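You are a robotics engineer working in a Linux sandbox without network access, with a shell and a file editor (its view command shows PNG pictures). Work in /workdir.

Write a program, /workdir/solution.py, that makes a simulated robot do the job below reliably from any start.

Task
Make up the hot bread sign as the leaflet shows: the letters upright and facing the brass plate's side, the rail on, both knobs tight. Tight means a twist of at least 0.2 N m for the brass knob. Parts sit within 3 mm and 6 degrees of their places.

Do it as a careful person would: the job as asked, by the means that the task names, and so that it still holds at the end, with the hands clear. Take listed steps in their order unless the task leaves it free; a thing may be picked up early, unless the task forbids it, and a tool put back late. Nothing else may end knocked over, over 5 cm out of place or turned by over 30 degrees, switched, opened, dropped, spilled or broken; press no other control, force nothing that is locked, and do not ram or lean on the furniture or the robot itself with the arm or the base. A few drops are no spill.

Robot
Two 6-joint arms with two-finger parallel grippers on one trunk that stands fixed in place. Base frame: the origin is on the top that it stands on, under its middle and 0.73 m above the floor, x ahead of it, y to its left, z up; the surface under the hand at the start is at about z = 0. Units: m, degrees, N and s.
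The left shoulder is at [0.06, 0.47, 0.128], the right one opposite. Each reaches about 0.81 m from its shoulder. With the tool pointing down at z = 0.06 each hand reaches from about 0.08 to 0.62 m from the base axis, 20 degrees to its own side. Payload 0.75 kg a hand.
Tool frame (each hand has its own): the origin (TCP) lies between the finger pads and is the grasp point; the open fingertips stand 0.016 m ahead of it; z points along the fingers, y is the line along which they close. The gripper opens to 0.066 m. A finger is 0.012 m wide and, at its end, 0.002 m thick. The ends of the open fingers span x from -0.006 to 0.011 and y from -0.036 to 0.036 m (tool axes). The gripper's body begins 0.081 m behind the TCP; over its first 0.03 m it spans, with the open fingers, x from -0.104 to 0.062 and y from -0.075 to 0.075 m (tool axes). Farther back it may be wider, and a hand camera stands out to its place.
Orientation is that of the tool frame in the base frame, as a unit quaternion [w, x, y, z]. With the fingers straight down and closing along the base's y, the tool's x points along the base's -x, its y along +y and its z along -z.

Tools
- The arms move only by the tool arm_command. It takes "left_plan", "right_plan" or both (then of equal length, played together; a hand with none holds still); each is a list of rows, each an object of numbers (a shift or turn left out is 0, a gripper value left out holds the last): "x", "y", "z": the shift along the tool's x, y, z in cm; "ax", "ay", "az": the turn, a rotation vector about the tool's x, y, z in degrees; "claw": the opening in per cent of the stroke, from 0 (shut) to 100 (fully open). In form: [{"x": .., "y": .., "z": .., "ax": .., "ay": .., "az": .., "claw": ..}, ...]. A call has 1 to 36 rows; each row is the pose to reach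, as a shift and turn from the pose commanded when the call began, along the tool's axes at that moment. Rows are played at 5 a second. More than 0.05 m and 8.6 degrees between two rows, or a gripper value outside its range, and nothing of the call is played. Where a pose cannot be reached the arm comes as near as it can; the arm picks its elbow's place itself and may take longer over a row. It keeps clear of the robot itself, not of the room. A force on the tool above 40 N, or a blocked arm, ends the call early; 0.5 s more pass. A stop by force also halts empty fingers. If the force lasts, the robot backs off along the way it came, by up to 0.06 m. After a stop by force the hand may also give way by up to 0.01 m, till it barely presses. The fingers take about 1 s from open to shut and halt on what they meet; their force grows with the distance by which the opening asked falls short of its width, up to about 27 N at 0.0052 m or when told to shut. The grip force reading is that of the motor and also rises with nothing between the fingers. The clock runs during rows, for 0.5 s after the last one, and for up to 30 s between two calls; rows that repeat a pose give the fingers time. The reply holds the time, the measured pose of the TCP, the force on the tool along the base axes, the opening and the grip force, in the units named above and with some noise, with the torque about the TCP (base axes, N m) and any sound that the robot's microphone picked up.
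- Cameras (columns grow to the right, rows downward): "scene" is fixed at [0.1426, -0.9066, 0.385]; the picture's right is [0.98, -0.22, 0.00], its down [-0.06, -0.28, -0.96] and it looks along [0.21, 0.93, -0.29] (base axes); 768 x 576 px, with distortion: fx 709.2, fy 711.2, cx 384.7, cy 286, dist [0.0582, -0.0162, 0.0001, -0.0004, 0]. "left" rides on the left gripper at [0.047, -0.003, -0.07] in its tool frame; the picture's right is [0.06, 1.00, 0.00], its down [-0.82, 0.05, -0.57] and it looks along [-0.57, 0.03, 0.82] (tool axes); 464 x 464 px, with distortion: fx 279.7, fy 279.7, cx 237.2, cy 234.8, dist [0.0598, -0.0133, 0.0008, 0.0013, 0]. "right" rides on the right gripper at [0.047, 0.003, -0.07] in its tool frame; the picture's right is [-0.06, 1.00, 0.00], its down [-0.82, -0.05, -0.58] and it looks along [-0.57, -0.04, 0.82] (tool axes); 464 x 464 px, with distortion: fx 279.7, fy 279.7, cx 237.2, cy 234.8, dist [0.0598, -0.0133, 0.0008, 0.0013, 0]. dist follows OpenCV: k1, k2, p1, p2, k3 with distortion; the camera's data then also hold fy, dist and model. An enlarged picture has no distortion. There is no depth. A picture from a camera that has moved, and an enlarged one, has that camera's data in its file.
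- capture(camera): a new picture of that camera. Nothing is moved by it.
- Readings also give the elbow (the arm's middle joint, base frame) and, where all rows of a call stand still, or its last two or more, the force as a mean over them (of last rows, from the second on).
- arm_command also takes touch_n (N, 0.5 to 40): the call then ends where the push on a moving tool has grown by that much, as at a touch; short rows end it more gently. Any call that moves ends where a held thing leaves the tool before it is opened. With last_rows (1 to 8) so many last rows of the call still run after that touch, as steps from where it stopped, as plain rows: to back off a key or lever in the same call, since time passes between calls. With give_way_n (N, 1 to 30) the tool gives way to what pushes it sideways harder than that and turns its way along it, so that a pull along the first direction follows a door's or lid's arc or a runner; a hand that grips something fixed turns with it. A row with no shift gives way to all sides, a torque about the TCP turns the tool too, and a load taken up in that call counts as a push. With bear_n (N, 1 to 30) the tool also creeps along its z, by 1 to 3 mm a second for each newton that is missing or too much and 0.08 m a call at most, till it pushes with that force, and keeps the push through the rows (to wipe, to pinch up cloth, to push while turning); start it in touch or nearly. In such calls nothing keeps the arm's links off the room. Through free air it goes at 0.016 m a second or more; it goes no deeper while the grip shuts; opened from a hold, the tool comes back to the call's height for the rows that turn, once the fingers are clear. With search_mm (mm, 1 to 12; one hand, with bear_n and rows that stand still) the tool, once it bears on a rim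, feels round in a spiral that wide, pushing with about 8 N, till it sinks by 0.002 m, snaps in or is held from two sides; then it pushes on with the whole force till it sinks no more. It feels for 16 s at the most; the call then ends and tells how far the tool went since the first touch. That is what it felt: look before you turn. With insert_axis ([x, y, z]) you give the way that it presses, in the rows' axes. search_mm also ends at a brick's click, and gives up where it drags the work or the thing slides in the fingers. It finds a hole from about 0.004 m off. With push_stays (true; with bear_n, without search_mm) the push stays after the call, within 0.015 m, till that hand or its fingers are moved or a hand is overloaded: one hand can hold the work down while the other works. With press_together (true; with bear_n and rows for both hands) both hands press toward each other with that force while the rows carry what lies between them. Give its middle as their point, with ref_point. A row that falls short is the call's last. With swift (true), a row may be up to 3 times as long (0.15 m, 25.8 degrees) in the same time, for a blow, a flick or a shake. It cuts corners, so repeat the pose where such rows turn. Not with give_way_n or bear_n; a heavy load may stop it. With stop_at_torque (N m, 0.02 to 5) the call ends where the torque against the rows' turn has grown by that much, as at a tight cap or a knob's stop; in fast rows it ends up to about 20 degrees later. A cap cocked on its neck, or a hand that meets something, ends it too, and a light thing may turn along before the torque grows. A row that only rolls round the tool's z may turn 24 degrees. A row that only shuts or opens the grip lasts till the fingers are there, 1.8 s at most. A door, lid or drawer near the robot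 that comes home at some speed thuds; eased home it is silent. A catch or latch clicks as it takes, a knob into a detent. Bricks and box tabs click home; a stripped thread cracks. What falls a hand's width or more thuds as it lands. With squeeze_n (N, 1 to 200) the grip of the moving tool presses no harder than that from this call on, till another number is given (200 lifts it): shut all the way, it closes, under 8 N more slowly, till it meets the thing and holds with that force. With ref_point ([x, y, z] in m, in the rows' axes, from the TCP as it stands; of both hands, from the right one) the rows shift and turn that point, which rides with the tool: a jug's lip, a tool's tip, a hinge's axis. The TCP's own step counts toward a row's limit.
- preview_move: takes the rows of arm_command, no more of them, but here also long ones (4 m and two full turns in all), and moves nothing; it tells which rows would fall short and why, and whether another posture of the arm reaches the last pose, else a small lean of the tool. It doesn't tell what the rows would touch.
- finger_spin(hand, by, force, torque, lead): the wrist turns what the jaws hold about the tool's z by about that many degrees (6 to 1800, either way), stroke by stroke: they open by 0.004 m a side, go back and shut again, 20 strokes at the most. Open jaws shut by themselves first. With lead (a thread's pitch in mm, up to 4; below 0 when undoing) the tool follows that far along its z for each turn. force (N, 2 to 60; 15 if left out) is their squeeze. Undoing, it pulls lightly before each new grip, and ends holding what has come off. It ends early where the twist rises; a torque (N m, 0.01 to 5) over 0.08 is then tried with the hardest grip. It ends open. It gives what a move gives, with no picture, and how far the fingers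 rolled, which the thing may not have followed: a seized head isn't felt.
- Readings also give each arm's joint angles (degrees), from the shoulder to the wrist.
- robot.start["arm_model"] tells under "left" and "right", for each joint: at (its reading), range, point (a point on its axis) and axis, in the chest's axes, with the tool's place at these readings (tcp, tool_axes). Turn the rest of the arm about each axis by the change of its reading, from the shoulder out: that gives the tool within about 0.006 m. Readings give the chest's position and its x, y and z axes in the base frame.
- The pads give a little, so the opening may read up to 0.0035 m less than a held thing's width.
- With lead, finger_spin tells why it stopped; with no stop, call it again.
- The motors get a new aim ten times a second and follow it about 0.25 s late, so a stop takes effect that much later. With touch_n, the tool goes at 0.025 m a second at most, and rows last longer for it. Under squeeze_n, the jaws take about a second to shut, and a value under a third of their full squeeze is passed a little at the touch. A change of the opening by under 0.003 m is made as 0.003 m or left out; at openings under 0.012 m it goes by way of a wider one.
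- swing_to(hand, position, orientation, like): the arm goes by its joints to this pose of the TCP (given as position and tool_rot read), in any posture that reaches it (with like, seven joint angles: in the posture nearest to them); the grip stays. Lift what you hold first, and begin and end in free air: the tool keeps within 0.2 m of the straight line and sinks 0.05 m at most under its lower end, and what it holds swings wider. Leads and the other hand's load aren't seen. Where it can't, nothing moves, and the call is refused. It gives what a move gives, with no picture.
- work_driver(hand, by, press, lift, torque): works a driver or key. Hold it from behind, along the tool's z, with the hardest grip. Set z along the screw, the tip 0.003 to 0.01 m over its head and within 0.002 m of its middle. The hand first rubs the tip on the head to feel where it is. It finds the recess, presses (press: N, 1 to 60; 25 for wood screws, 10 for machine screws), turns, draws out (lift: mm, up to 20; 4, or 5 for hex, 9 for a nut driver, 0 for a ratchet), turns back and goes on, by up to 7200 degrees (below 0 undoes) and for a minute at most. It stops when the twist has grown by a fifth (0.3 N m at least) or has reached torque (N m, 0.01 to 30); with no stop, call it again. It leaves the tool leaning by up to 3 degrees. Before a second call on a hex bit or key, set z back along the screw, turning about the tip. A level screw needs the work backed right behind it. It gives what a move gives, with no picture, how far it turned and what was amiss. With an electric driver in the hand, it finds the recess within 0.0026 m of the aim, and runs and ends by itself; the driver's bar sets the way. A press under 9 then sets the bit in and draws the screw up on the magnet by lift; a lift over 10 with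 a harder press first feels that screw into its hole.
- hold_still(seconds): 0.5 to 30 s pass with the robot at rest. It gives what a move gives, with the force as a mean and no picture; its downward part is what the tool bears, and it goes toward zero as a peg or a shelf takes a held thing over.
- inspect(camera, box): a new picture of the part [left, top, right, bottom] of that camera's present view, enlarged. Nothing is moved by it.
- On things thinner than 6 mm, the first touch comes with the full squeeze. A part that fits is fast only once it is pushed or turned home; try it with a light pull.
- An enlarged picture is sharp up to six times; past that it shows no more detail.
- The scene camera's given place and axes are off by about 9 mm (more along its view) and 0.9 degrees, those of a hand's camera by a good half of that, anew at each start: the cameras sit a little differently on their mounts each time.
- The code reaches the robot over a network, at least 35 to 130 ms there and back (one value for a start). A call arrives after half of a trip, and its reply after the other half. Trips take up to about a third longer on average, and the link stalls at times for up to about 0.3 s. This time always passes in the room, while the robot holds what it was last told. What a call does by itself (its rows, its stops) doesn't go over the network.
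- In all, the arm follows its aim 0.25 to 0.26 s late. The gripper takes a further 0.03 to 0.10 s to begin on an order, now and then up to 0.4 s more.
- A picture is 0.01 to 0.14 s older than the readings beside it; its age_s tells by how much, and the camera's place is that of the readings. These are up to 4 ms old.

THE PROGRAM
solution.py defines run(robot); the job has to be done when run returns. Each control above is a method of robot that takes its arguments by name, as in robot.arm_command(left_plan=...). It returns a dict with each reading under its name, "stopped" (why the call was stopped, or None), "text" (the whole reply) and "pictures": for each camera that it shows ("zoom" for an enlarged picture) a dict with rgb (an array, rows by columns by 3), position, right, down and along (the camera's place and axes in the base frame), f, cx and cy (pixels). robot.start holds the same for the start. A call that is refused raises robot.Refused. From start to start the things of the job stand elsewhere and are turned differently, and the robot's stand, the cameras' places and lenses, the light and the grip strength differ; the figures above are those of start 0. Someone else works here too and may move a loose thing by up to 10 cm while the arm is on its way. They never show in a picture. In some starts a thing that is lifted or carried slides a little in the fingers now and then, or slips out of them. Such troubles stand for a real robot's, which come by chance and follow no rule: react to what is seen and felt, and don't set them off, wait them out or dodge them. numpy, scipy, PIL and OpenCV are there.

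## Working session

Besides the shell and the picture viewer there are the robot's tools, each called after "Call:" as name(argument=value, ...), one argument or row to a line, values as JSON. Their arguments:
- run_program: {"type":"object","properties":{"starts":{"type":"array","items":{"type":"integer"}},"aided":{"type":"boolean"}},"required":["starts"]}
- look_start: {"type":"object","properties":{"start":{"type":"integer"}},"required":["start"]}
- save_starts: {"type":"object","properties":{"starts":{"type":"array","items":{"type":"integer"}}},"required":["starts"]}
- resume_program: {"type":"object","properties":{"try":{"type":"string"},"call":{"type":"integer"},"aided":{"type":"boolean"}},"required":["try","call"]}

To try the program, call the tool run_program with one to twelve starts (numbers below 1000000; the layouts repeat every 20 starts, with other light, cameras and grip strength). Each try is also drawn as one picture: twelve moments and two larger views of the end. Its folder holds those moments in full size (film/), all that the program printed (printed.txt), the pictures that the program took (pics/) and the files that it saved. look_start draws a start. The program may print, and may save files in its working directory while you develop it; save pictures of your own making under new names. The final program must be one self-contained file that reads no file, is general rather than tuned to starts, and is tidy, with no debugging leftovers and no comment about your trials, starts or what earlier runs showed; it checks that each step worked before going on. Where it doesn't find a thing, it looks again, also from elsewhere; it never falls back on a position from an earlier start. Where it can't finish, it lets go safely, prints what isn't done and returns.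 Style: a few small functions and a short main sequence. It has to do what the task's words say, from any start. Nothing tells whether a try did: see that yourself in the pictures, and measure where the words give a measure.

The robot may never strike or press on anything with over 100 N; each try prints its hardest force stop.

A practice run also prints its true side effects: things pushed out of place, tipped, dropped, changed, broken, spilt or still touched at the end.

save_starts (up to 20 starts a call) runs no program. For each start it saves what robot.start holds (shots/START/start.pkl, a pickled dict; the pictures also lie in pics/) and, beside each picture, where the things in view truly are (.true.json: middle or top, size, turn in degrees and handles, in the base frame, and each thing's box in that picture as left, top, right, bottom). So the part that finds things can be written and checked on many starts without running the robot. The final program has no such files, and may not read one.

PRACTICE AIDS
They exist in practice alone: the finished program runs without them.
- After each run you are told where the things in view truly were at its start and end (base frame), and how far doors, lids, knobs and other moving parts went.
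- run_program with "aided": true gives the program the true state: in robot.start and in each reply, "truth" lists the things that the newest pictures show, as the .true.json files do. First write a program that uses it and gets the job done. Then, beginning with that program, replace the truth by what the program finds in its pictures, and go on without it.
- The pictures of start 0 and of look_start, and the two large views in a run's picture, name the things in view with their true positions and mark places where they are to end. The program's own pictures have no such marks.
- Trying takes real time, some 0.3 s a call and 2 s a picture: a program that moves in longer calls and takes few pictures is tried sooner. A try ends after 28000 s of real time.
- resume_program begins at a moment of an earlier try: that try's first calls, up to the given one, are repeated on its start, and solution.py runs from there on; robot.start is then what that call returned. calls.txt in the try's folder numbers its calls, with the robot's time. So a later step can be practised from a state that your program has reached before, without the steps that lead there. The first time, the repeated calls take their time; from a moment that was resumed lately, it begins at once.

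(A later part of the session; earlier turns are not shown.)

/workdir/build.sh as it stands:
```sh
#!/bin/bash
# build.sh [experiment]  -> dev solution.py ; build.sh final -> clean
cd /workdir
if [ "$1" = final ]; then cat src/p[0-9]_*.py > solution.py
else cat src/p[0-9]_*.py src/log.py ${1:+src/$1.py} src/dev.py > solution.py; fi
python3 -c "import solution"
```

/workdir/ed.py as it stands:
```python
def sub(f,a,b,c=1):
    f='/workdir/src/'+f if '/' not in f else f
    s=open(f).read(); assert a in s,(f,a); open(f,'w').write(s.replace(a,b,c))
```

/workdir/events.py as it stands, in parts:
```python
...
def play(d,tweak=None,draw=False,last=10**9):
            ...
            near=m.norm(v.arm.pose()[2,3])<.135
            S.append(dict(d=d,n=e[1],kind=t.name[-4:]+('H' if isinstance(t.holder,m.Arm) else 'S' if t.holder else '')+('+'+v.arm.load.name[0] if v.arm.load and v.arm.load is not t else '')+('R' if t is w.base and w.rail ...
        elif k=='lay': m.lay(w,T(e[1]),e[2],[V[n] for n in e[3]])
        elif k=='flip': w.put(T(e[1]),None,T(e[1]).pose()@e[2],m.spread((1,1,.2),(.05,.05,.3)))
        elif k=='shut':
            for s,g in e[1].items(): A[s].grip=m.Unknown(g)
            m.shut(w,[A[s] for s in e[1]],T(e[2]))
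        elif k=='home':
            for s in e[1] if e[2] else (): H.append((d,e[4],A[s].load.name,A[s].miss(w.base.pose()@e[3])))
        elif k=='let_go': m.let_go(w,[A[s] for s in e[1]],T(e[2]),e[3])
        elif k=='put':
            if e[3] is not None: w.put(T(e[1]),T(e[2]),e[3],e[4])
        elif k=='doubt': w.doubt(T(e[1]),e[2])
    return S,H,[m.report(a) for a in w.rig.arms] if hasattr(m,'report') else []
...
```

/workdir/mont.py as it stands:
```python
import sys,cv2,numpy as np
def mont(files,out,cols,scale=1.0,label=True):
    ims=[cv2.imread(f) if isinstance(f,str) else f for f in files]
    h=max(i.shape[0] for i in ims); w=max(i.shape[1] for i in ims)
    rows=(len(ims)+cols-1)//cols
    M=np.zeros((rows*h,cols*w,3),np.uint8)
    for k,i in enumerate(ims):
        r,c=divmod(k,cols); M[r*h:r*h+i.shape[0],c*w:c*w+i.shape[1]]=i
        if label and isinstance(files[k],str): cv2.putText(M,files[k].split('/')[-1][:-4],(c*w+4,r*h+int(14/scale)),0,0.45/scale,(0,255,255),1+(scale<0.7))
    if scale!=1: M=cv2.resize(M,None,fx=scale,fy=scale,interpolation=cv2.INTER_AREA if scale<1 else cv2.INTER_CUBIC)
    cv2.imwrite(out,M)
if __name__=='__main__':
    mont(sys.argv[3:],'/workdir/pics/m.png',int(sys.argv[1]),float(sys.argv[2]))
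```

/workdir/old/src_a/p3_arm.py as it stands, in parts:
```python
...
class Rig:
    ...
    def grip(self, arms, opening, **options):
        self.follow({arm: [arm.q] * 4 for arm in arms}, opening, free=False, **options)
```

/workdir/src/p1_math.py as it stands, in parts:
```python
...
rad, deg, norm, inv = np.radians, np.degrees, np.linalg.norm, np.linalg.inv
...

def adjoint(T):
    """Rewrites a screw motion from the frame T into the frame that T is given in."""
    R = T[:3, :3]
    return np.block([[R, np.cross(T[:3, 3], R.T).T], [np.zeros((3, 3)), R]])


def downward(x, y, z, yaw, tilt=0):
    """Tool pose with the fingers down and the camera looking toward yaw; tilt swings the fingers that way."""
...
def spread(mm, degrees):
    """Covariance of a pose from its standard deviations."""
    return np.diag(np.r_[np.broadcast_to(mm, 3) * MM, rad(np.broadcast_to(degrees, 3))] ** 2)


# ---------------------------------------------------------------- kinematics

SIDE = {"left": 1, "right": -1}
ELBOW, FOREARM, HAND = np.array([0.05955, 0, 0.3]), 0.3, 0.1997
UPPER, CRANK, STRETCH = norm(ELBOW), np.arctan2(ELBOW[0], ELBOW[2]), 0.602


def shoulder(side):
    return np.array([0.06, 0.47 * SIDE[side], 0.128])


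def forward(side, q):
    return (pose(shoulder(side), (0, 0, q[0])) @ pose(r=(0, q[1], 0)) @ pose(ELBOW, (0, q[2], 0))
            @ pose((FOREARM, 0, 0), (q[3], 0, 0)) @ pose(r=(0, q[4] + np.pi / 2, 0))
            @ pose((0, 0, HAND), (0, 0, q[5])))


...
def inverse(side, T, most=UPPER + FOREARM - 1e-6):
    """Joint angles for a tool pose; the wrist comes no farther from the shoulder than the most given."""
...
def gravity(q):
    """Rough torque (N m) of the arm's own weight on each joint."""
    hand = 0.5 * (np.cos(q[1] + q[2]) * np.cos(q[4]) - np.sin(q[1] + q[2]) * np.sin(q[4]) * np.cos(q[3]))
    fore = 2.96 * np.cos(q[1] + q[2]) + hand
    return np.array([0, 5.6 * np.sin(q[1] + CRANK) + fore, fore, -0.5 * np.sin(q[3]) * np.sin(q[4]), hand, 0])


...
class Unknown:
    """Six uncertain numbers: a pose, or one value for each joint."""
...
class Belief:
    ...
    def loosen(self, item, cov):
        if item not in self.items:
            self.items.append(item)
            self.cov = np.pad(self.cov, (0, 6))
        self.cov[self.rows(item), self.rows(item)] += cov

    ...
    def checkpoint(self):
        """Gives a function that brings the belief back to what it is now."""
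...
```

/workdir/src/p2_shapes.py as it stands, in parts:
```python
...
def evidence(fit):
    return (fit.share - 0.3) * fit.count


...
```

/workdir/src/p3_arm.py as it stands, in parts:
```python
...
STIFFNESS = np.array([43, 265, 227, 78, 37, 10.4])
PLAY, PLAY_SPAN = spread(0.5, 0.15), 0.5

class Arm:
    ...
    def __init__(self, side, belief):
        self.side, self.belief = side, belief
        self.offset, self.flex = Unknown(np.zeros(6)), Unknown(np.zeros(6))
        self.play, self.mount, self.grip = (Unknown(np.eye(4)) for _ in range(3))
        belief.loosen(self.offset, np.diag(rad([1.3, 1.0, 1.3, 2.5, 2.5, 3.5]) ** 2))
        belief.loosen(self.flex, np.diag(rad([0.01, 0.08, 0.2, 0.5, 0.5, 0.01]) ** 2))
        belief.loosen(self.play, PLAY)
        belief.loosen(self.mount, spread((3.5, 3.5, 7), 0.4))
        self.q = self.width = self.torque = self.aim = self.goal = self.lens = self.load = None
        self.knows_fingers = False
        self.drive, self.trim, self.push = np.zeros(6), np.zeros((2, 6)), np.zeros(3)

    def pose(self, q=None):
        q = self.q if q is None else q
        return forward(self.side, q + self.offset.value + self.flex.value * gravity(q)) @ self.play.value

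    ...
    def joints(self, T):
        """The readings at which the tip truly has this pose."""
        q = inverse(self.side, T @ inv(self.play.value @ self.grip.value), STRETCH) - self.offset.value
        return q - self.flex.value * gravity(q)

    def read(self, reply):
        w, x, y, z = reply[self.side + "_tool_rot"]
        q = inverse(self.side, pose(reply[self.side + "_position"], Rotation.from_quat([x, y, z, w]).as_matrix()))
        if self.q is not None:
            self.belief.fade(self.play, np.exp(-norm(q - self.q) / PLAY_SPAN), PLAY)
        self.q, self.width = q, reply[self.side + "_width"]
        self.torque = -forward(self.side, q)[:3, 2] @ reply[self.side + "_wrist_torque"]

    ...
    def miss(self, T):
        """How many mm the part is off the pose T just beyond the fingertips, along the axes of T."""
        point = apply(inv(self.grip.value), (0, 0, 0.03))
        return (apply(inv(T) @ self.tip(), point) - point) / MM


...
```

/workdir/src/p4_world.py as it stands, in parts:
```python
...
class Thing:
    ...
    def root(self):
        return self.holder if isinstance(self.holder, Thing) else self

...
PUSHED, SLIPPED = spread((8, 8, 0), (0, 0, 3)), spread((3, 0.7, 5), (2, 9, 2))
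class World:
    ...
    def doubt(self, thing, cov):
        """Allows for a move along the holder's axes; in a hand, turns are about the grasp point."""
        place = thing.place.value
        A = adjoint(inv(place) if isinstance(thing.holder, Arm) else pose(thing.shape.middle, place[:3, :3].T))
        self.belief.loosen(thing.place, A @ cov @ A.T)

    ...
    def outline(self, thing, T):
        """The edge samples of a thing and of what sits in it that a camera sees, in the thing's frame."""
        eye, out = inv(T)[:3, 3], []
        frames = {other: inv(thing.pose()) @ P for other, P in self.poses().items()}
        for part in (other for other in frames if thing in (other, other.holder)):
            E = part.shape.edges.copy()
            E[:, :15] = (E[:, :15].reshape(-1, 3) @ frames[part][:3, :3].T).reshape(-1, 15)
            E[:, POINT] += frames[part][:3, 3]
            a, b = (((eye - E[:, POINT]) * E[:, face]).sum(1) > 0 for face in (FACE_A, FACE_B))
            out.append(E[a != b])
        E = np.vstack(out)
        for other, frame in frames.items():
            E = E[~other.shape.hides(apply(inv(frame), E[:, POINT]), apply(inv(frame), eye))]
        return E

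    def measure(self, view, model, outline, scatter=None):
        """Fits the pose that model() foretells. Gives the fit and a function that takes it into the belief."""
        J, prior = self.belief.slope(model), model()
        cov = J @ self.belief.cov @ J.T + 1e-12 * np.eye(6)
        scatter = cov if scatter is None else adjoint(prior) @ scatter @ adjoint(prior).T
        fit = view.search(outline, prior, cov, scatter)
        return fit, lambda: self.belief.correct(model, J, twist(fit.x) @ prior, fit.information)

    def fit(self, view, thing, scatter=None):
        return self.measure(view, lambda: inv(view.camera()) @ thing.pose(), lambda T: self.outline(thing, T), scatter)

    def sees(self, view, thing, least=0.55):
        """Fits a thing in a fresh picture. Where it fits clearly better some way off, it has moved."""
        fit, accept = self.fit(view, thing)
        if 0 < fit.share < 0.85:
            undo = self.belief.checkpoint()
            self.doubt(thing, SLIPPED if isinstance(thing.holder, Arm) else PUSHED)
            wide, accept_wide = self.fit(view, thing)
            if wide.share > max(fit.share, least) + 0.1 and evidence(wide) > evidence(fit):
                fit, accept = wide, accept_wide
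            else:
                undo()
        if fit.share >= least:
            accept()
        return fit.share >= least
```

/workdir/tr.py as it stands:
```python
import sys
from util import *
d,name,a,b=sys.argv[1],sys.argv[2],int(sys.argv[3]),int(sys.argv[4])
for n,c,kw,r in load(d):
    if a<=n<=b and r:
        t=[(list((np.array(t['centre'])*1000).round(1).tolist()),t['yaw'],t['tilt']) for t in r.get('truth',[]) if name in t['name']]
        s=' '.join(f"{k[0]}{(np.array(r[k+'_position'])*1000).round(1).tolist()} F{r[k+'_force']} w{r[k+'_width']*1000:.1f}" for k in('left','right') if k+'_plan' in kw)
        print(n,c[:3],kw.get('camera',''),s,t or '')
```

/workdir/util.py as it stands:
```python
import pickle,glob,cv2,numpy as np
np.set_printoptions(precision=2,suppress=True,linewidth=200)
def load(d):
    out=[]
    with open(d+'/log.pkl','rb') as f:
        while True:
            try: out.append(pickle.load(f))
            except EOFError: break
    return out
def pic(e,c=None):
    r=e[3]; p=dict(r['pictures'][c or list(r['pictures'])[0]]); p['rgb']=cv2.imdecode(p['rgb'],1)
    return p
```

```bash
cd /workdir && for s in 107 108 109; do grep -E "twists|let go" runs/018_start$s/dev.txt | tail -n +12 | cut -c1-190 | tail -19; echo; done
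```

```text
536 let go at [154.8 0.1 17. ] [0.1 -0.3 -0. ] [(0.0078, [0.3, 2.8, 12.8])]
670 let go at [-1.3 -0.2 69.6] [0.1 0. -179.7] [(0.0205, [-3.7, -0.7, 22.5]), (0.0255, [-1.2, 12.3, 16.0])]
708 let go at [192.3 -0.5 91. ] [-0.3 -0.4 -5.6] [(0.0248, [3.1, 7.6, 10.4])] [-2, 5, 6]
710 twists [-1]
729 let go at [193.5 0.1 90.5] [0.1 -0.6 -2.4] [(0.0243, [0.4, -0.7, 5.5])] [3, 9, 3, -2, 0, 1, 0, 2, 1, 0, 5, 9, 14, 8, 7]
731 twists [5]
748 let go at [193.1 0.8 89.6] [0.2 -0.5 4. ] [(0.025, [1.9, 2.2, 1.7])] [10, 1, 5, 0, 9, 8, 4, 1, 7, 4, 2, 11, 10, 6]
750 twists [-6]
767 let go at [192.7 1.1 88.7] [0.2 -0.4 4.1] [(0.025, [0.1, 1.0, 1.6])] [3, 6, 8, 8, 8, 8, 7, 8, 8, 9, 9, -2, 7, 0]
769 twists [1]
788 let go at [192.8 1.3 87.3] [0.3 -0.2 4.2] [(0.0243, [-0.1, 1.0, 0.5])] [4, 6, 5, 0, 4, 9, 10, 6, 8, 4, 10, 3, 3, 0]
790 twists [-6]
811 let go at [192.6 1.2 86.4] [0.2 -0.4 -2.1] [(0.0243, [1.8, 6.1, 4.5])] [-2, 3, 7, 6, 11, 6, 1, 3, 4, 3, 6, 6, 5, 0, 4]
813 twists [-2]
832 let go at [192.9 1.4 85.6] [0.2 -0.4 -1.9] [(0.025, [-0.6, 0.0, -0.7])] [-1, 7, 1, 8, 5, 7, 11, 7, 7, 2, 12, 10, 2, 2, 1]
834 twists [-2]
850 let go at [192.3 2.8 85.3] [-0.2 -0.7 65.1] [(0.0244, [-0.7, 0.4, 5.6])] [3, 1, 2, 9, 10, 8, 7, 9, 7, 7, 27, 32]

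465 let go at [154.9 0.9 16.2] [-0.1 0.1 0.1] [(0.0078, [1.3, -1.8, 7.8])]
500 let go at [-1.1 -0.9 68.8] [-0.1 -0.3 179.8] [(0.0257, [3.1, 2.2, 14.9]), (0.0255, [1.5, -1.1, 7.1])]
534 let go at [192.6 -0.1 89.8] [-1.5 -0.6 32.4] [(0.0243, [3.1, 6.0, 0.7])] [7, 3, 5, -1]
536 twists [0]
556 let go at [192.7 0.9 89.5] [0.8 -0.8 28.5] [(0.0244, [0.5, 1.4, 0.1])] [4, 0, 5, 6, 10, 4, 6, 7, 11, 6, 8, 6, 8, 2, 3]
558 twists [-3]
576 let go at [192.3 0.6 88.9] [0.8 -1. 36.5] [(0.0244, [1.4, 5.6, 2.3])] [4, -3, 0, 9, 5, 3, 4, 1, 5, 6, 8, 7, -2, 1]
578 twists [0]
598 let go at [192.8 0.3 87.9] [0.7 -0.4 23.3] [(0.0243, [1.4, 7.3, 5.5])] [3, -1, 8, 11, 11, 9, 1, 8, 2, 2, 3, 8, -3, 11, 4, 3]
600 twists [2]
618 let go at [192.3 0.5 87.2] [0.7 -0.8 36.3] [(0.0246, [-2.4, -0.1, 0.6])] [1, 4, -2, 10, 6, 3, 0, 4, 6, 10, 3, 1, -1, 9]
620 twists [-1]
640 let go at [192.8 0.7 86.2] [0.9 -0.9 29.5] [(0.0243, [-0.9, 1.0, 0.2])] [1, 2, 9, 12, 6, 11, 10, -1, 8, 3, 2, 7, 3, 6, 3]
642 twists [-4]
661 let go at [192.5 0.7 85. ] [1.1 -0.9 30.3] [(0.0246, [-1.8, 0.8, -0.4])] [3, 1, 6, 8, 11, 7, 9, 5, 0, 6, 8, 5, 2, 6, 0]
663 twists [-5]
680 let go at [192.3 1.2 84.2] [-0.9 -2.7 134.9] [(0.0244, [-2.9, -4.3, 0.4])] [-1, 2, -1, 11, 10, 10, -2, 0, 21, 32, 46]

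401 let go at [0.3 -1.6 69.3] [0.2 0.2 179.9] [(0.0255, [-0.3, -3.9, 9.2]), (0.0255, [0.9, 1.3, 13.5])]
436 let go at [193.3 -1.7 90.3] [1.4 1.6 2.7] [(0.0245, [5.0, 5.1, -0.6])] [9, 5, 4, 1]
438 twists [-7]
461 let go at [193. 0.1 88.4] [-1.2 0.4 -8.9] [(0.0243, [-0.2, 1.6, -0.2])] [6, 3, 8, 12, 16, 14, 13, 12, 4, 9, 6, 7, 8, 9, 3, 4, 5, 2]
463 twists [-2]
484 let go at [192.9 1.1 87.1] [-0.6 0.9 -5.2] [(0.0238, [-0.3, 2.2, -0.3])] [8, 7, 3, 18, 18, 10, 11, 9, 3, 5, 12, 10, 16, 10, 9, 1, -6]
486 twists [-5]
510 let go at [194.5 3.4 85.6] [-0.6 0.4 -6.2] [(0.0213, [1.2, 4.0, 0.2])] [9, 7, 9, 23, 14, 9, 13, 17, 7, 4, 9, 17, 13, 15, 19, 10, 9, 5, 7, 6]
512 twists [5]
```

```bash
cd /workdir && python3 mont.py 2 0.6 runs/018_start104/f434.jpg runs/018_start106/f588.jpg runs/018_start107/f869.jpg runs/018_start108/f699.jpg; for a in "104 42[0-9]|43[0-4]" "106 58[0-8]" "107 86[0-9]" "108 69[0-9]"; do set -- $a; grep -E "^($2) " runs/018_start$1/dev.txt | cut -c1-200; echo; done
```

```text
421 r sees base 0.87/103 d[0.3 -1.1 -0.3] [0. 0. 0.1] -> [232.2 -29.4 0.2] [-0. -0. 72.8]
421 r sees tile 0.95/60 d[-0. 0. 0.1] [0.2 -0. -0.1] -> [19.8 0.4 45.3] [179.9 -21.2 -179.6]
423 settle 2 [array([-1.06, 0.2 , -0.83])]
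424 r sees base 0.81/70 0.85/69 d[-0.5 0.2 -0.2] [0.1 0. 0. ] -> [232.1 -29.8 0.2] [-0. -0. 72.8]
424 r sees tile 0.89/28 d[-0. 0.1 0.2] [-0. -0.1 -0.1] -> [19.8 0.5 45.2] [179.8 -21.1 -179.5]
429 settle 5 [array([0.42, 0.2 , 1.25])]
430 PUSH [(array([0.63, -0.92, 4.69]), [1.3, 2.0, 9.4])]
433 settle 2 [array([-0.95, -0.07, 1.96])]
434 r MISSES base 0.39/79 0.46/69 -> [232.1 -29.8 0.2] [-0. -0. 72.8]
434 TROUBLE the base is no longer where it was

581 r sees knob 0.84/36 0.84/36 d[0.6 -0. -0.2] [0. -0.2 -0. ] -> [-0.8 -0. 21.6] [-180. 0.2 -180. ]
585 r sees base 0.92/155 d[0.2 -0.1 -0.3] [0. 0. 0.1] -> [332.8 -8.1 -0. ] [0.1 0. -91.4]
585 r sees knob 0.85/36 d[0.2 0. -0.1] [0. -0.1 0. ] -> [-1. 0. 21.6] [-179.9 0.2 -180. ]
587 settle 2 [array([0.28, 0.93, 0.78])]
588 r MISSES base 0.48/140 0.60/140 -> [332.8 -8.1 -0. ] [0.1 0. -91.4]
588 TROUBLE the base is no longer where it was

861 settle 2 [array([0.11, -0.5 , -0.4 ])]
865 l sees knob 0.68/33 0.80/33 d[-1.2 -0.1 2.4] [-0.1 -0.6 0. ] -> [2.8 -0.1 18.4] [179.9 0.6 180. ]
869 l MISSES base 0.36/255 0.38/255 -> [190.3 93.6 -0.1] [0.1 -0.1 -85.5]
869 TROUBLE the base is no longer where it was

691 settle 2 [array([0.05, 0.06, -0.47])]
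695 l sees knob 0.90/34 d[1. -0. 0.1] [-0. -0.4 -0. ] -> [-0.9 -0. 21.5] [180. 0.4 -180. ]
699 l MISSES base 0.30/287 0.39/287 -> [232.2 119.3 0.2] [-0. 0.1 -88.7]
699 TROUBLE the base is no longer where it was
```

View /workdir/pics/m.png

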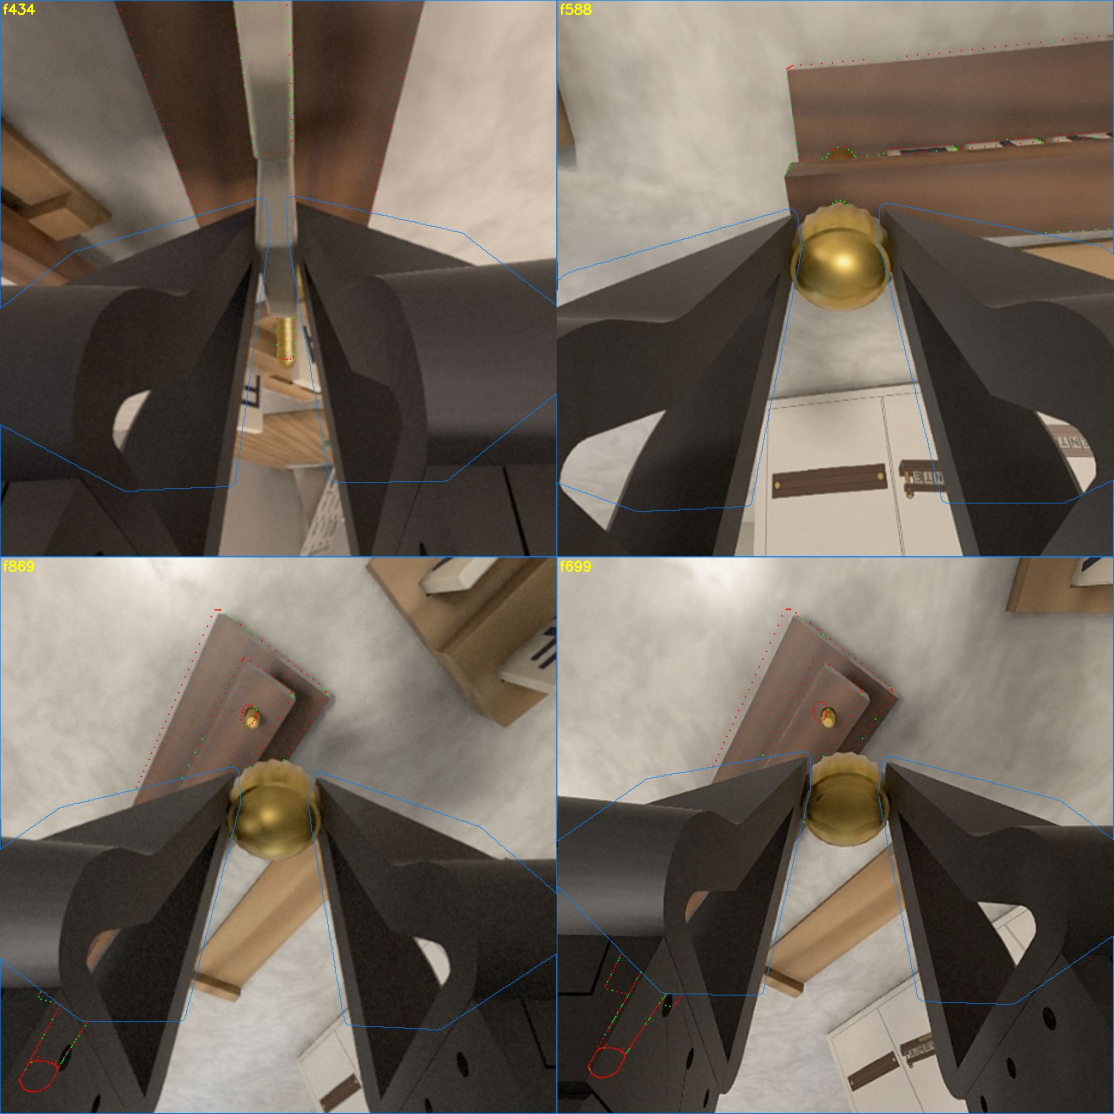

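```bash
cd /workdir && export OMP_NUM_THREADS=1 OPENBLAS_NUM_THREADS=1 && python3 - <<'E'
from ed import sub
sub('p3_arm.py','PLAY, PLAY_SPAN = spread(0.5, 0.15), 0.5','PLAY = spread(1, 0.25)')
sub('p3_arm.py','np.exp(-norm(q - self.q) / PLAY_SPAN)','np.exp(-norm(q - self.q))')
sub('p3_arm.py','''        self.play, self.mount, self.grip = (Unknown(np.eye(4)) for _ in range(3))
''','''        self.stand, self.play, self.mount, self.grip = (Unknown(np.eye(4)) for _ in range(4))
        belief.loosen(self.stand, carried(pose(shoulder(side)), spread(2, 0.3)))
''')
sub('p3_arm.py','''        return forward(self.side, q + self.offset.value + self.flex.value * gravity(q)) @ self.play.value''',
'''        bent = q + self.offset.value + self.flex.value * gravity(q)
        return self.stand.value @ forward(self.side, bent) @ self.play.value''')
sub('p3_arm.py','''        q = inverse(self.side, T @ inv(self.play.value @ self.grip.value), STRETCH) - self.offset.value
''','''        tool = inv(self.stand.value) @ T @ inv(self.play.value @ self.grip.value)
        q = inverse(self.side, tool, STRETCH) - self.offset.value
''')
sub('p1_math.py','''def adjoint(T):
    """Rewrites a screw motion from the frame T into the frame that T is given in."""
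    R = T[:3, :3]
    return np.block([[R, np.cross(T[:3, 3], R.T).T], [np.zeros((3, 3)), R]])


''','')
sub('p1_math.py','''rad(np.broadcast_to(degrees, 3))] ** 2)
''','''rad(np.broadcast_to(degrees, 3))] ** 2)


def carried(T, cov):
    """Rewrites the covariance of a pose from the frame T into the frame that T is given in."""
    R = T[:3, :3]
    A = np.block([[R, np.cross(T[:3, 3], R.T).T], [np.zeros((3, 3)), R]])
    return A @ cov @ A.T
''')
sub('p4_world.py','''        A = adjoint(inv(place) if isinstance(thing.holder, Arm) else pose(thing.shape.middle, place[:3, :3].T))
        self.belief.loosen(thing.place, A @ cov @ A.T)''','''        frame = inv(place) if isinstance(thing.holder, Arm) else pose(thing.shape.middle, place[:3, :3].T)
        self.belief.loosen(thing.place, carried(frame, cov))''')
sub('p4_world.py','adjoint(prior) @ scatter @ adjoint(prior).T','carried(prior, scatter)')
sub('p4_world.py','''"""The edge samples of a thing and of what sits in it that a camera sees, in the thing's frame."""''','''"""The edge samples that a camera sees of a thing and of what sits snugly in it, in the thing's frame."""''')
sub('p4_world.py','''        for part in (other for other in frames if thing in (other, other.holder)):''','''        for part in [thing] + [tile for tile in self.tiles if tile.holder is thing]:''')
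sub('p4_world.py','''        if 0 < fit.share < 0.85:
            undo = self.belief.checkpoint()
            self.doubt(thing, SLIPPED if isinstance(thing.holder, Arm) else PUSHED)
            wide, accept_wide = self.fit(view, thing)
            if wide.share > max(fit.share, least) + 0.1 and evidence(wide) > evidence(fit):''','''        if 0 < fit.share < 0.85 and thing.root() is thing:
            undo = self.belief.checkpoint()
            self.doubt(thing, SLIPPED if thing.holder else PUSHED)
            wide, accept_wide = self.fit(view, thing)
            if wide.share > max(fit.share, 0.7 if thing.holder else least) + 0.1 and evidence(wide) > evidence(fit):''')
sub('/workdir/events.py',"A[s].miss(w.base.pose()@e[3])))","A[s].miss(w.base.pose()@e[3])*np.r_[[np.sign(A[s].grip.value[0,0])]*2,1] if A[s].load.name=='tile' else A[s].grip.value[:3,:3]@A[s].miss(w.base.pose()@e[3]),s))")
E
./build.sh && time python3 events.py 'runs/018_*' && python3 - <<'E'
import pickle,numpy as np
np.set_printoptions(precision=1,suppress=True,linewidth=200)
S,H,_=pickle.load(open('/tmp/ev.pkl','rb'))
for d in sorted({h[0] for h in H}):
    for s in('left','right'):
        X=np.array([h[3] for h in H if h[0]==d and h[4]==s and h[2]=='tile'])
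        if len(X): print(d[-3:],s[0],X[:,0],X[:,1],X[:,2])
E
```

```text
base      n93 miss0 wide2 cnt459 sh 0.75 0.85 0.94 mm 1.9 6.3 34.0 105:21 109:28
base+kR   n7 miss0 wide1 cnt73 sh 0.76 0.76 0.99 mm 0.9 10.2 20.4 107:869 108:699
base+kR_  n4 miss1 wide0 cnt96 sh 0.5 0.56 0.75 mm 0.6 1.0 1.2 109:425 106:588
base+r    n16 miss0 wide0 cnt109 sh 0.72 0.73 0.83 mm 0.4 1.2 1.4 105:396 103:434
base+r_   n72 miss1 wide0 cnt154 sh 0.38 0.84 0.95 mm 0.4 0.7 1.5 103:450 105:506
base+t    n7 miss0 wide0 cnt350 sh 0.77 0.78 0.92 mm 0.7 1.0 1.1 102:258 106:305
base+t_   n307 miss4 wide0 cnt263 sh 0.0 0.75 0.88 mm 0.5 1.3 4.5 105:81 106:445
baseR     n4 miss0 wide0 cnt162 sh 0.67 0.7 0.8 mm 1.4 3.8 4.7 108:683 107:853
baseR_    n28 miss11 wide2 cnt74 sh 0.48 0.51 0.88 mm 0.2 1.1 2.3 107:835 107:770
base_     n85 miss0 wide0 cnt445 sh 0.65 0.75 0.85 mm 0.4 0.8 1.3 105:137 105:281
knob      n14 miss0 wide0 cnt62 sh 0.85 0.87 0.91 mm 0.5 1.6 2.2 102:543 102:558
knobH     n5 miss1 wide1 cnt36 sh 0.73 0.78 0.88 mm 0.1 0.2 0.2 109:525 106:585
knobH_    n9 miss0 wide0 cnt36 sh 0.83 0.84 0.91 mm 0.4 1.0 1.4 107:865 106:581
knobS     n2 miss0 wide0 cnt62 sh 0.81 0.82 0.84 mm 1.9 2.4 2.6 107:853 108:683
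knob_     n11 miss0 wide0 cnt62 sh 0.72 0.85 0.9 mm 0.8 1.5 2.0 106:576 102:551
rack      n113 miss0 wide0 cnt302 sh 0.81 0.85 0.93 mm 0.9 1.9 5.6 105:258 106:170
rack_     n89 miss0 wide0 cnt219 sh 0.78 0.84 0.91 mm 0.6 1.3 2.0 105:286 105:260
rail      n28 miss0 wide0 cnt258 sh 0.66 0.74 0.81 mm 0.9 2.3 4.8 104:60 106:535
railH     n32 miss0 wide0 cnt122 sh 0.6 0.72 0.86 mm 0.3 0.8 2.1 103:434 105:397
railH_    n71 miss54 wide32 cnt113 sh 0.37 0.48 0.57 mm 0.0 0.6 6.8 107:597 111:533
railS_    n10 miss0 wide0 cnt198 sh 0.64 0.68 0.7 mm 1.3 2.4 3.0 108:503 107:673
rail_     n16 miss0 wide0 cnt194 sh 0.78 0.8 0.83 mm 0.7 1.0 1.2 109:378 106:540
tile      n26 miss0 wide4 cnt86 sh 0.64 0.72 0.82 mm 2.8 6.1 10.5 105:90 111:184
tileH     n48 miss0 wide0 cnt60 sh 0.67 0.83 0.95 mm 0.8 1.0 1.6 107:491 105:291
tileH_    n380 miss1 wide13 cnt60 sh 0.5 0.86 0.96 mm 0.2 0.9 10.8 105:314 106:462
tileS_    n85 miss0 wide0 cnt58 sh 0.8 0.91 0.98 mm 0.9 5.0 6.7 105:254 102:504
tile_     n26 miss0 wide5 cnt86 sh 0.7 0.73 0.82 mm 1.0 2.8 9.6 100:92 111:99
home tile 85 [ 0.07 -0.08  0.31] [0.57 0.45 0.66] [1.48 1.38 1.93]
home rail 10 [-0.13  0.15  2.55] [1.1  0.68 7.42] [ 2.62  1.33 22.2 ]
home knob 20 [-0.73 -0.44 -0.25] [0.68 0.89 0.47] [1.64 2.47 1.28]
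100 l [0.5] [-0.3] [1.]
101 l [ 0.6 -0.7] [-0.3 -0.2] [0.4 0.2]
102 l [0.7 0.7 0.4 1.2 0. ] [0.4 0.6 0.6 0.3 1. ] [ 0.4 -0.8 -0.2  1.3 -0.3]
102 r [-0.4 -0.1  0.2 -0.1] [-0.2  0.1  0.2  0.2] [-0.3 -0.3  0.4 -0.9]
103 l [-0.2 -0.2 -0.5 -0.4  0.2 -0.8 -0.3] [-0.6  0.3 -0.3 -0.   0.3  0.1  0.5] [ 0.1  0.1 -0.3 -0.3 -0.5 -0.2 -0.2]
103 r [-0.1  0. ] [-1.5 -0.6] [2.2 0.7]
104 l [1.1 0.5 0.8 0.6] [-0.1 -0.5  0.   0.4] [ 0.9 -1.   1.2  0.4]
104 r [-0.   1.   0.6  0.7] [ 0.2  0.1 -0.   0.1] [0.6 0.7 0.7 1.4]
105 l [ 0.1 -0.  -0.5] [-0.2 -0.3  0.1] [-0.2  0.3  0.7]
105 r [-0.6  0.2 -0.4 -0.5 -0.5 -0.4] [-0.3  0.   0.1  0.6  0.7  0.3] [-0.1 -1.  -0.7 -0.1 -0.6 -0.4]
106 l [ 0.8  0.6 -0.2 -0.8] [ 0.4 -0.6 -0.7  0.4] [-0.  -0.4  0.8  0.5]
106 r [-0.6  0.3  0.8  0.7  0. ] [ 0.4 -0.2  0.1 -0.7  0.9] [ 0.4 -0.4  0.3 -0.5 -0.7]
107 l [0.4 1.2 1.5 0.3 0.8 0.2 0.2] [-0.5  0.2 -0.   0.4  0.1  0.5  0.1] [0.5 0.8 1.2 0.9 1.2 0.1 1.1]
107 r [0.2 0.2] [ 0.2 -0. ] [1.3 0.5]
108 l [0.1 0.4 0.2 0.3 0.1 0.3 0. ] [-0.4 -0.7 -0.1  0.1 -0.2 -0.2 -0.9] [ 0.1  1.1  0.3  0.2  0.1 -0.4  0.1]
108 r [-0.8 -0.5] [-0.6 -1.2] [-0.5 -0.7]
109 l [-0.3 -0.9] [0.4 0.2] [0.6 0.2]
109 r [-0.1 -0.7  0.  -0.6 -1.  -0.7 -0.3] [-0.3 -0.5 -0.5 -0.2 -0.2 -0.3 -0.5] [0.7 1.1 0.8 0.8 0.4 1.1 0.7]
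111 l [ 0.6  0.8  0.1  0.8 -0.   0.5  0.6] [-0.4 -0.2 -0.4 -0.2 -0.7  0.1 -0.2] [1.2 1.3 0.7 0.3 0.5 0.6 0.1]
111 r [-0.6 -0.8] [-0.7 -1. ] [0.7 0.7]
112 l [-0.5] [-0.1] [-0.4]
112 r [-0.8] [-0.] [1.3]
real	2m4.804s
user	3m58.812s
sys	0m1.834s
```

```bash
cd /workdir && export OMP_NUM_THREADS=1 OPENBLAS_NUM_THREADS=1 && python3 - <<'E'
import pickle,numpy as np
np.set_printoptions(precision=1,suppress=True,linewidth=200)
S,H,_=pickle.load(open('/tmp/ev.pkl','rb'))
for s in S:
    if s['kind']=='tileH_' and (np.linalg.norm(s['x'][:3])>.0025 or s['best']<.7) or s['kind'] in('base+kR','base+kR_'): print(s['kind'],s['d'][-3:],s['n'],s['share'],s['best'],s['count'],s['x'][:3]*1000,np.degrees(s['x'][3:]))
E
python3 events.py 'runs/018_start10[3579]' '' draw >/dev/null; python3 mont.py 3 0.5 /tmp/ev107/f835.jpg /tmp/ev107/f770.jpg /tmp/ev107/f869.jpg /tmp/ev109/f425.jpg /tmp/ev103/f450.jpg /tmp/ev105/f314.jpg
```

```text
tileH_ 102 76 0.66 0.99 50 [ -1.7  -0.1 -10.6] [ 0.2  1.1 -0. ]
tileH_ 102 154 0.78 0.96 53 [-1.   0.1 -4.2] [ 1.1  1.1 -0.6]
tileH_ 102 254 0.73 0.99 53 [-1.1  0.2 -9.2] [-1.2  3.  -0.3]
tileH_ 105 152 0.79 0.91 57 [-0.2  0.2 -4.7] [-0.1  0.1  0.4]
tileH_ 105 296 0.71 0.82 56 [ 2.1  0.  -1.9] [ 1.2 -0.6  0.3]
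tileH_ 105 314 0.5 0.5 58 [-0.  0.  0.] [-0. -0.  0.]
tileH_ 105 345 0.57 0.8 55 [ 1.6 -0.4 -2.5] [ 0.3 -1.1  0.5]
tileH_ 106 462 0.65 0.65 71 [0.6 0.4 0.6] [-0.5  0.3  0.1]
tileH_ 106 495 0.75 0.97 59 [ 0.7  0.  -3.1] [ 0.1 -0.4  0.3]
base+kR 106 585 1.0 1.0 71 [-0.1  0.3 -0.7] [-0. -0.  0.]
base+kR_ 106 588 0.7 0.7 94 [ 1.1  0.1 -0.4] [-0.   0.1 -0.1]
tileH_ 107 241 0.56 0.88 60 [-5.1 -0.8 -2.4] [0.1 7.1 0.4]
tileH_ 107 245 0.71 0.99 68 [-1.7  0.1  2.7] [-0.5 -6.5 -0.1]
base+kR 107 694 1.0 1.0 62 [0.3 0.8 0.2] [-0.   0.1 -0.1]
base+kR_ 107 697 0.8 0.8 66 [ 0.6 -0.1  0.2] [ 0.  -0.  -0.1]
base+kR 107 869 0.76 0.76 73 [-0.5 -0.3 -0.2] [ 0.   0.1 -0. ]
base+kR 108 522 1.0 1.0 89 [-0.9 -0.1 -0. ] [-0.  -0.1  0. ]
base+kR_ 108 524 0.81 0.82 98 [ 0.3  0.4 -0.2] [-0.1  0.1 -0. ]
base+kR 108 699 0.74 0.76 69 [ 2.9 -1.6  0.2] [-0.   0.2 -0.3]
base+kR 109 423 0.99 0.99 80 [-0.8  0.4 -0.3] [-0.  -0.1  0. ]
base+kR_ 109 425 0.42 0.5 105 [0. 0. 0.] [-0.  0. -0.]
base+kR 109 529 0.37 0.82 157 [-20.   -3.9   1.7] [ 0.3 -0.1  2.6]
tileH_ 111 107 0.64 0.65 66 [ 0.3 -0.4 -0.1] [0.  0.1 0.1]
tileH_ 111 191 0.64 0.68 67 [ 0.4 -0.4  0.2] [ 0.8 -0.2  0.3]
tileH_ 111 235 0.58 0.69 68 [-0.5 -0.5 -0.6] [ 1.  -0.1 -0. ]
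```

View /workdir/pics/m.png

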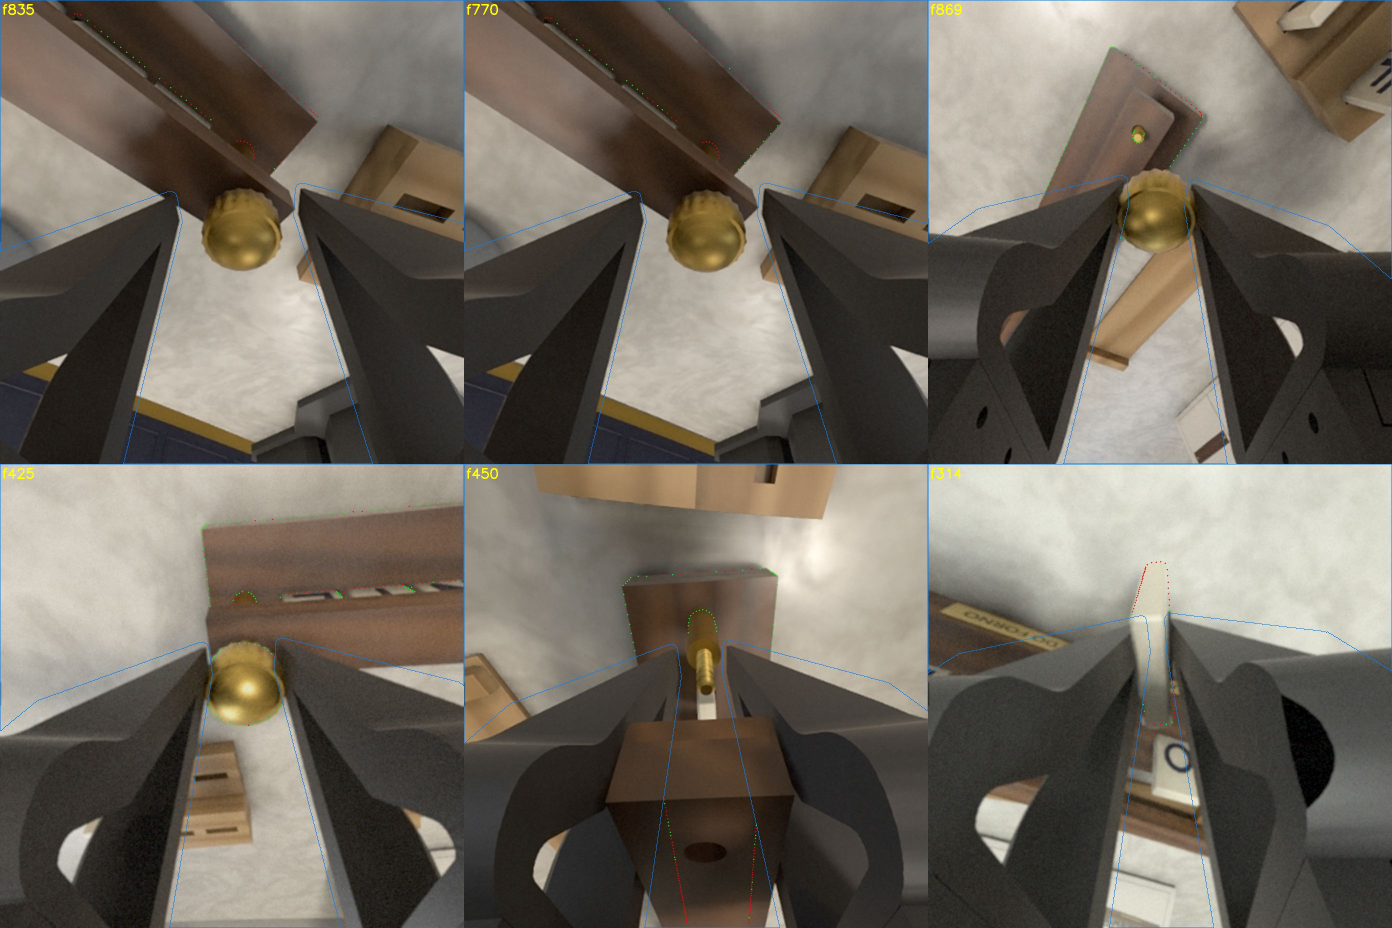

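```bash
cd /workdir && for a in "102 6[4-9]|7[0-9]|8[0-4]" "102 24[5-9]|25[0-9]" "103 42[5-9]|4[34][0-9]|450"; do set -- $a; grep -E "^($2) " runs/018_start$1/dev.txt | grep -v "sees base" | cut -c1-170; echo; done
```

```text
66 r sees letter rack 0.96/462 d[-0.6 0.5 1.6] [0.2 0. -0. ] -> [428.7 -332.9 0. ] [0. 0. -53.3]
67 LETTERS ['U', 'P', 'R', 'O', 'E', 'Ã']
67 FOUND base [251.5 20.7 -0. ] [-0. 0. 73.3]
67 FOUND rail [416.2 69.7 18. ] [0. -0. 92.3]
67 FOUND rail rest [416.6 69.8 -0. ] [0. -0. 92.3]
67 FOUND leaflet [551.7 54.9 3.5] [-0.1 -0.1 -85.8]
67 FOUND letter rack [345.9 402. -0. ] [0. -0. -79.1]
67 FOUND letter rack [428.7 -332.9 0. ] [0. 0. -53.3]
67 FOUND knob [499.1 155.4 -0. ] [0. -0. 5.1]
67 FOUND knob [185.7 -420.7 -0. ] [-0. -0. 0.3]
67 ROUTE tile P from [404.7 -350.8 6. ] [0. 0. -53.3] stops 0 to [207. -127.7 16. ] [-0. 0. 73.3] {'right': '[3. 0. 50.] [180. 0. 180.]'} 0.0
69 r sees letter rack 0.97/361 d[0.9 0.4 1.1] [0.2 -0. -0.2] -> [429.1 -333.3 0.1] [0. -0. -53.4]
71 r sees letter rack 0.90/233 d[0.5 -0.2 0.9] [0.2 -0.1 -0.1] -> [429.3 -333.5 0.1] [0. -0. -53.4]
72 settle 1 [array([-0.04, 0.59, 1.16])]
76 r sees tile 0.65/52 0.99/50 d[-0.4 0.3 -10.4] [0.2 -1.2 -0. ] -> [3.2 0.3 61. ] [-179.8 1.2 -180. ]
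80 r sees tile 1.00/49 d[0. -0.1 -0.2] [0. 0.4 -0. ] -> [3.1 0.2 61.3] [-179.8 0.8 -179.9]
82 settle 2 [array([0.55, 1.56, -0.75])]
83 r sees tile 1.00/49 d[-0. -0.1 -0.2] [-0. 0.2 0. ] -> [3.2 0.2 61.4] [-179.8 0.6 -179.9]

247 l sees letter rack 1.00/218 d[0.6 0.7 0.3] [0.1 -0. -0.1] -> [346.3 402.1 0. ] [0. 0. -79.1]
249 l sees letter rack 0.92/135 d[-0.1 0.6 0.3] [0.1 -0.1 -0. ] -> [346.3 402.1 0. ] [0. 0. -79.1]
250 settle 1 [array([-0.91, 0.1 , -0.23])]
254 l sees tile 0.73/54 0.99/53 d[-1.8 1.3 -9.3] [1.2 3.1 -0.2] -> [2. -1.3 58. ] [-178.8 -3.1 0.2]
258 l sees tile 0.99/51 d[0.1 0.2 -0. ] [0.3 0.1 -0.2] -> [2.1 -1.5 58.1] [-178.5 -3.1 0.4]

425 r sees rail 0.83/184 0.83/184 d[0. 0.3 -0.4] [0. 0. 0.] -> [368.9 60.5 18. ] [-0. -0. 100.]
426 settle 1 [array([-0.24, -0.83, -0.58]), array([0.47, 0.22, -0.64])]
430 l sees rail 0.92/121 d[0.6 0.2 -0.4] [-0.1 -0.4 -0.1] -> [-151.2 -0.2 18. ] [179.9 0.4 0.1]
431 r sees rail 0.93/106 d[0.1 -1.6 4. ] [0. -1. -0.5] -> [-194.5 -1.6 12.4] [-179.9 1. -179.5]
433 l sees rail 0.91/122 d[-0.3 0. -0.4] [0.1 -0.1 -0. ] -> [-151.5 -0.2 18.4] [180. 0.6 0.1]
434 r sees rail 0.60/104 0.51/175 d[-0. 0.3 0.9] [0.1 -0.3 0.1] -> [-194.5 -1.2 11.5] [-179.9 1.3 -179.6]
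436 settle 2 [array([0.33, 0.12, -0.35]), array([-0.26, -0.24, -0.4 ])]
437 l sees rail 0.72/121 0.71/121 d[0.2 0.2 0.1] [-0. -0. -0.1] -> [-151.3 -0.4 18.3] [179.9 0.6 0.2]
438 r sees rail 0.38/99 0.72/77 d[0.7 1.3 15.6] [-1. -0.3 -0.1] -> [-194.9 -0. -4.1] [179.2 1.6 -179.6]
443 settle 5 [array([0.05, 0.16, -0.76]), array([1.28, -0.72, 3.45])]
444 PUSH [(array([-0.63, 0.24, 0.15]), [0.1, 0.0, 7.2]), (array([-0.05, 0.18, -2.84]), [3.6, 5.1, 13.7])]
445 PUSH [(array([-0.41, -0.35, 4.5 ]), [-2.8, 2.6, 25.4]), (array([1.06, 0.52, 0.28]), [0.0, 4.6, 18.0])]
448 settle 2 [array([-1.09, 1.84, 1.29]), array([0.3 , 0.79, 0.66])]
449 l sees rail 0.61/106 0.65/103 d[-0.7 -0.6 10. ] [-0. 3.6 0.2] -> [-152.1 0.2 8.3] [179.9 -3. -0. ]
450 r MISSES base 0.42/164 0.41/164 -> [222.1 102.8 0. ] [0. 0. -92.1]
450 TROUBLE the base is no longer where it was
```

```bash
cd /workdir && grep -h "ROUTE rail" runs/018_*/dev.txt | cut -c1-250; python3 mont.py 3 0.5 runs/018_start103/f{425,430,431,434,438,449}.jpg; python3 tr.py runs/018_start103 "sign rail" 424 446 | cut -c1-200
```

```text
504 ROUTE rail from [416.2 69.7 18. ] [0. -0. 92.3] stops 0 to [252.3 20.9 69.7] [-0.1 0. 73.3] {'left': '[152. -0. 18.5] [180. 0. -0.]', 'right': '[-194. 0. 18.5] [180. 0. 180.]'} 0.1
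417 ROUTE rail from [368.5 59.7 18. ] [-0. 0. 99.9] stops 0 to [222.5 102.6 70. ] [-0. -0. 87.8] {'left': '[152. -0. 18.5] [180. 0. -0.]', 'right': '[-194. 0. 18.5] [180. 0. 180.]'} 0.1
377 ROUTE rail from [399.4 11.7 17.9] [-0. 0. 84.8] stops 0 to [300. -25.1 70.3] [0.1 -0. 91.8] {'left': '[176. -0. 18.5] [180. 0. -0.]', 'right': '[-152. 0. 18.5] [180. 0. 180.]'} 0.1
533 ROUTE rail from [433.9 -29.7 18. ] [-0. 0. 92.] stops 0 to [332.9 -8.6 69.9] [-0.1 -0. 88.4] {'left': '[194. -0. 18.5] [180. 0. -0.]', 'right': '[-152. 0. 18.5] [180. 0. 180.]'} 0.1
539 ROUTE rail from [309.3 96.2 18. ] [-0. -0. 93.7] stops 0 to [191.6 93.8 70. ] [-0.1 0.1 94.7] {'left': '[152. -0. 18.5] [180. 0. -0.]', 'right': '[-152. 0. 18.5] [180. 0. 180.]'} 0.1
468 ROUTE rail from [387. 100.2 18. ] [0. 0. 102.4] stops 0 to [234.6 119.1 70. ] [0. -0. 91.] {'left': '[176. -0. 18.5] [180. 0. -0.]', 'right': '[-194. 0. 18.5] [180. 0. 180.]'} 0.1
371 ROUTE rail from [377.9 32.6 17.9] [-0. 0. 113.1] stops 0 to [207.2 -67.1 70.1] [0. -0. 88.7] {'left': '[152. -0. 18.5] [180. 0. -0.]', 'right': '[-194. 0. 18.5] [180. 0. 180.]'} 0.1
463 ROUTE rail from [354. 103.4 18. ] [0. 0. 94.3] stops 0 to [230.6 120.5 70.1] [0. -0. 92.6] {'left': '[176. -0. 18.5] [180. 0. -0.]', 'right': '[-194. 0. 18.5] [180. 0. 180.]'} 0.1
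424 cap left  [([379.0, 60.0, 26.0], -80.0, 0)]
425 cap right  [([379.0, 60.0, 26.0], -80.0, 0)]
426 arm  l[351.6, 201.1, 34.8] F[1.2, -1.5, 6.5] w44.0 r[409.9, -124.2, 34.5] F[3.3, 2.6, 5.4] w44.0 [([379.0, 60.0, 26.0], -80.0, 0)]
427 arm  l[351.6, 201.2, 34.5] F[-7.4, 5.7, 0.4] w25.5 r[409.0, -125.4, 33.0] F[-5.9, -6.1, -0.6] w25.5 [([380.0, 60.0, 26.0], -80.0, 0)]
428 arm  l[352.4, 200.7, 60.3] F[1.2, -1.6, -10.6] w25.5 r[409.7, -125.7, 57.9] F[-0.5, -0.7, -9.1] w25.5 [([380.0, 59.0, 51.0], -81.0, 0)]
429 arm  l[352.3, 199.6, 155.6] F[0.9, -2.0, -9.5] w25.5 r[410.3, -126.3, 151.9] F[-0.5, -0.8, -9.2] w25.5 [([381.0, 59.0, 146.0], -80.0, 0)]
430 cap left  [([381.0, 59.0, 146.0], -80.0, 0)]
431 cap right  [([381.0, 59.0, 147.0], -80.0, 0)]
432 arm  l[250.1, 242.1, 167.0] F[10.6, -10.9, 1.2] w25.5 r[236.6, -84.8, 165.8] F[6.3, 15.0, 0.4] w25.5 [([249.0, 101.0, 159.0], -92.0, 0)]
433 cap left  [([249.0, 101.0, 159.0], -92.0, 0)]
434 cap right  [([248.0, 101.0, 159.0], -92.0, 0)]
435 arm  l[233.9, 244.4, 118.9] F[0.7, -0.1, 5.8] w25.5 r[219.3, -82.2, 118.2] F[2.1, 1.8, 6.6] w25.5 [([232.0, 103.0, 111.0], -92.0, 0)]
436 arm  l[233.7, 243.8, 118.6] F[6.5, -6.2, -0.3] w25.5 r[220.4, -83.2, 117.5] F[4.9, 14.9, -0.5] w25.5 [([233.0, 102.0, 110.0], -92.0, 0)]
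437 cap left  [([233.0, 102.0, 110.0], -92.0, 0)]
438 cap right  [([233.0, 102.0, 110.0], -92.0, 0)]
439 arm  l[233.9, 243.7, 114.2] F[0.9, 1.9, 7.0] w25.5 r[222.2, -83.1, 110.4] F[0.5, 4.9, 23.7] w25.9 [([234.0, 102.0, 105.0], -92.0, 0)]
440 arm  r[222.4, -82.7, 109.5] F[1.1, -1.5, 20.4] w25.5 [([234.0, 102.0, 105.0], -92.0, 0)]
441 arm  r[222.2, -82.2, 104.6] F[1.7, 2.1, 17.1] w25.9 [([234.0, 102.0, 105.0], -92.0, 0)]
442 arm  r[222.2, -82.2, 103.2] F[-5.7, -12.0, 9.6] w25.2 [([234.0, 102.0, 105.0], -92.0, 0)]
443 arm  r[222.3, -82.7, 102.7] F[4.9, 10.7, 18.3] w25.5 [([234.0, 102.0, 105.0], -92.0, 0)]
444 arm  l[234.2, 243.2, 107.4] F[0.1, 0.0, 7.2] w25.5 r[221.4, -83.6, 88.8] F[3.6, 5.1, 13.7] w21.5 [([234.0, 102.0, 102.0], -92.0, 1)]
445 arm  l[234.5, 243.6, 88.4] F[-2.8, 2.6, 25.4] w25.5 r[221.1, -82.6, 68.4] F[0.0, 4.6, 18.0] w17.0 [([234.0, 102.0, 91.0], -92.0, 4)]
446 arm  l[234.4, 243.2, 119.3] F[2.8, -1.1, -10.6] w25.5 r[221.5, -83.2, 99.5] F[-0.9, -1.1, -10.0] w17.0 [([234.0, 102.0, 122.0], -92.0, 4)]
```

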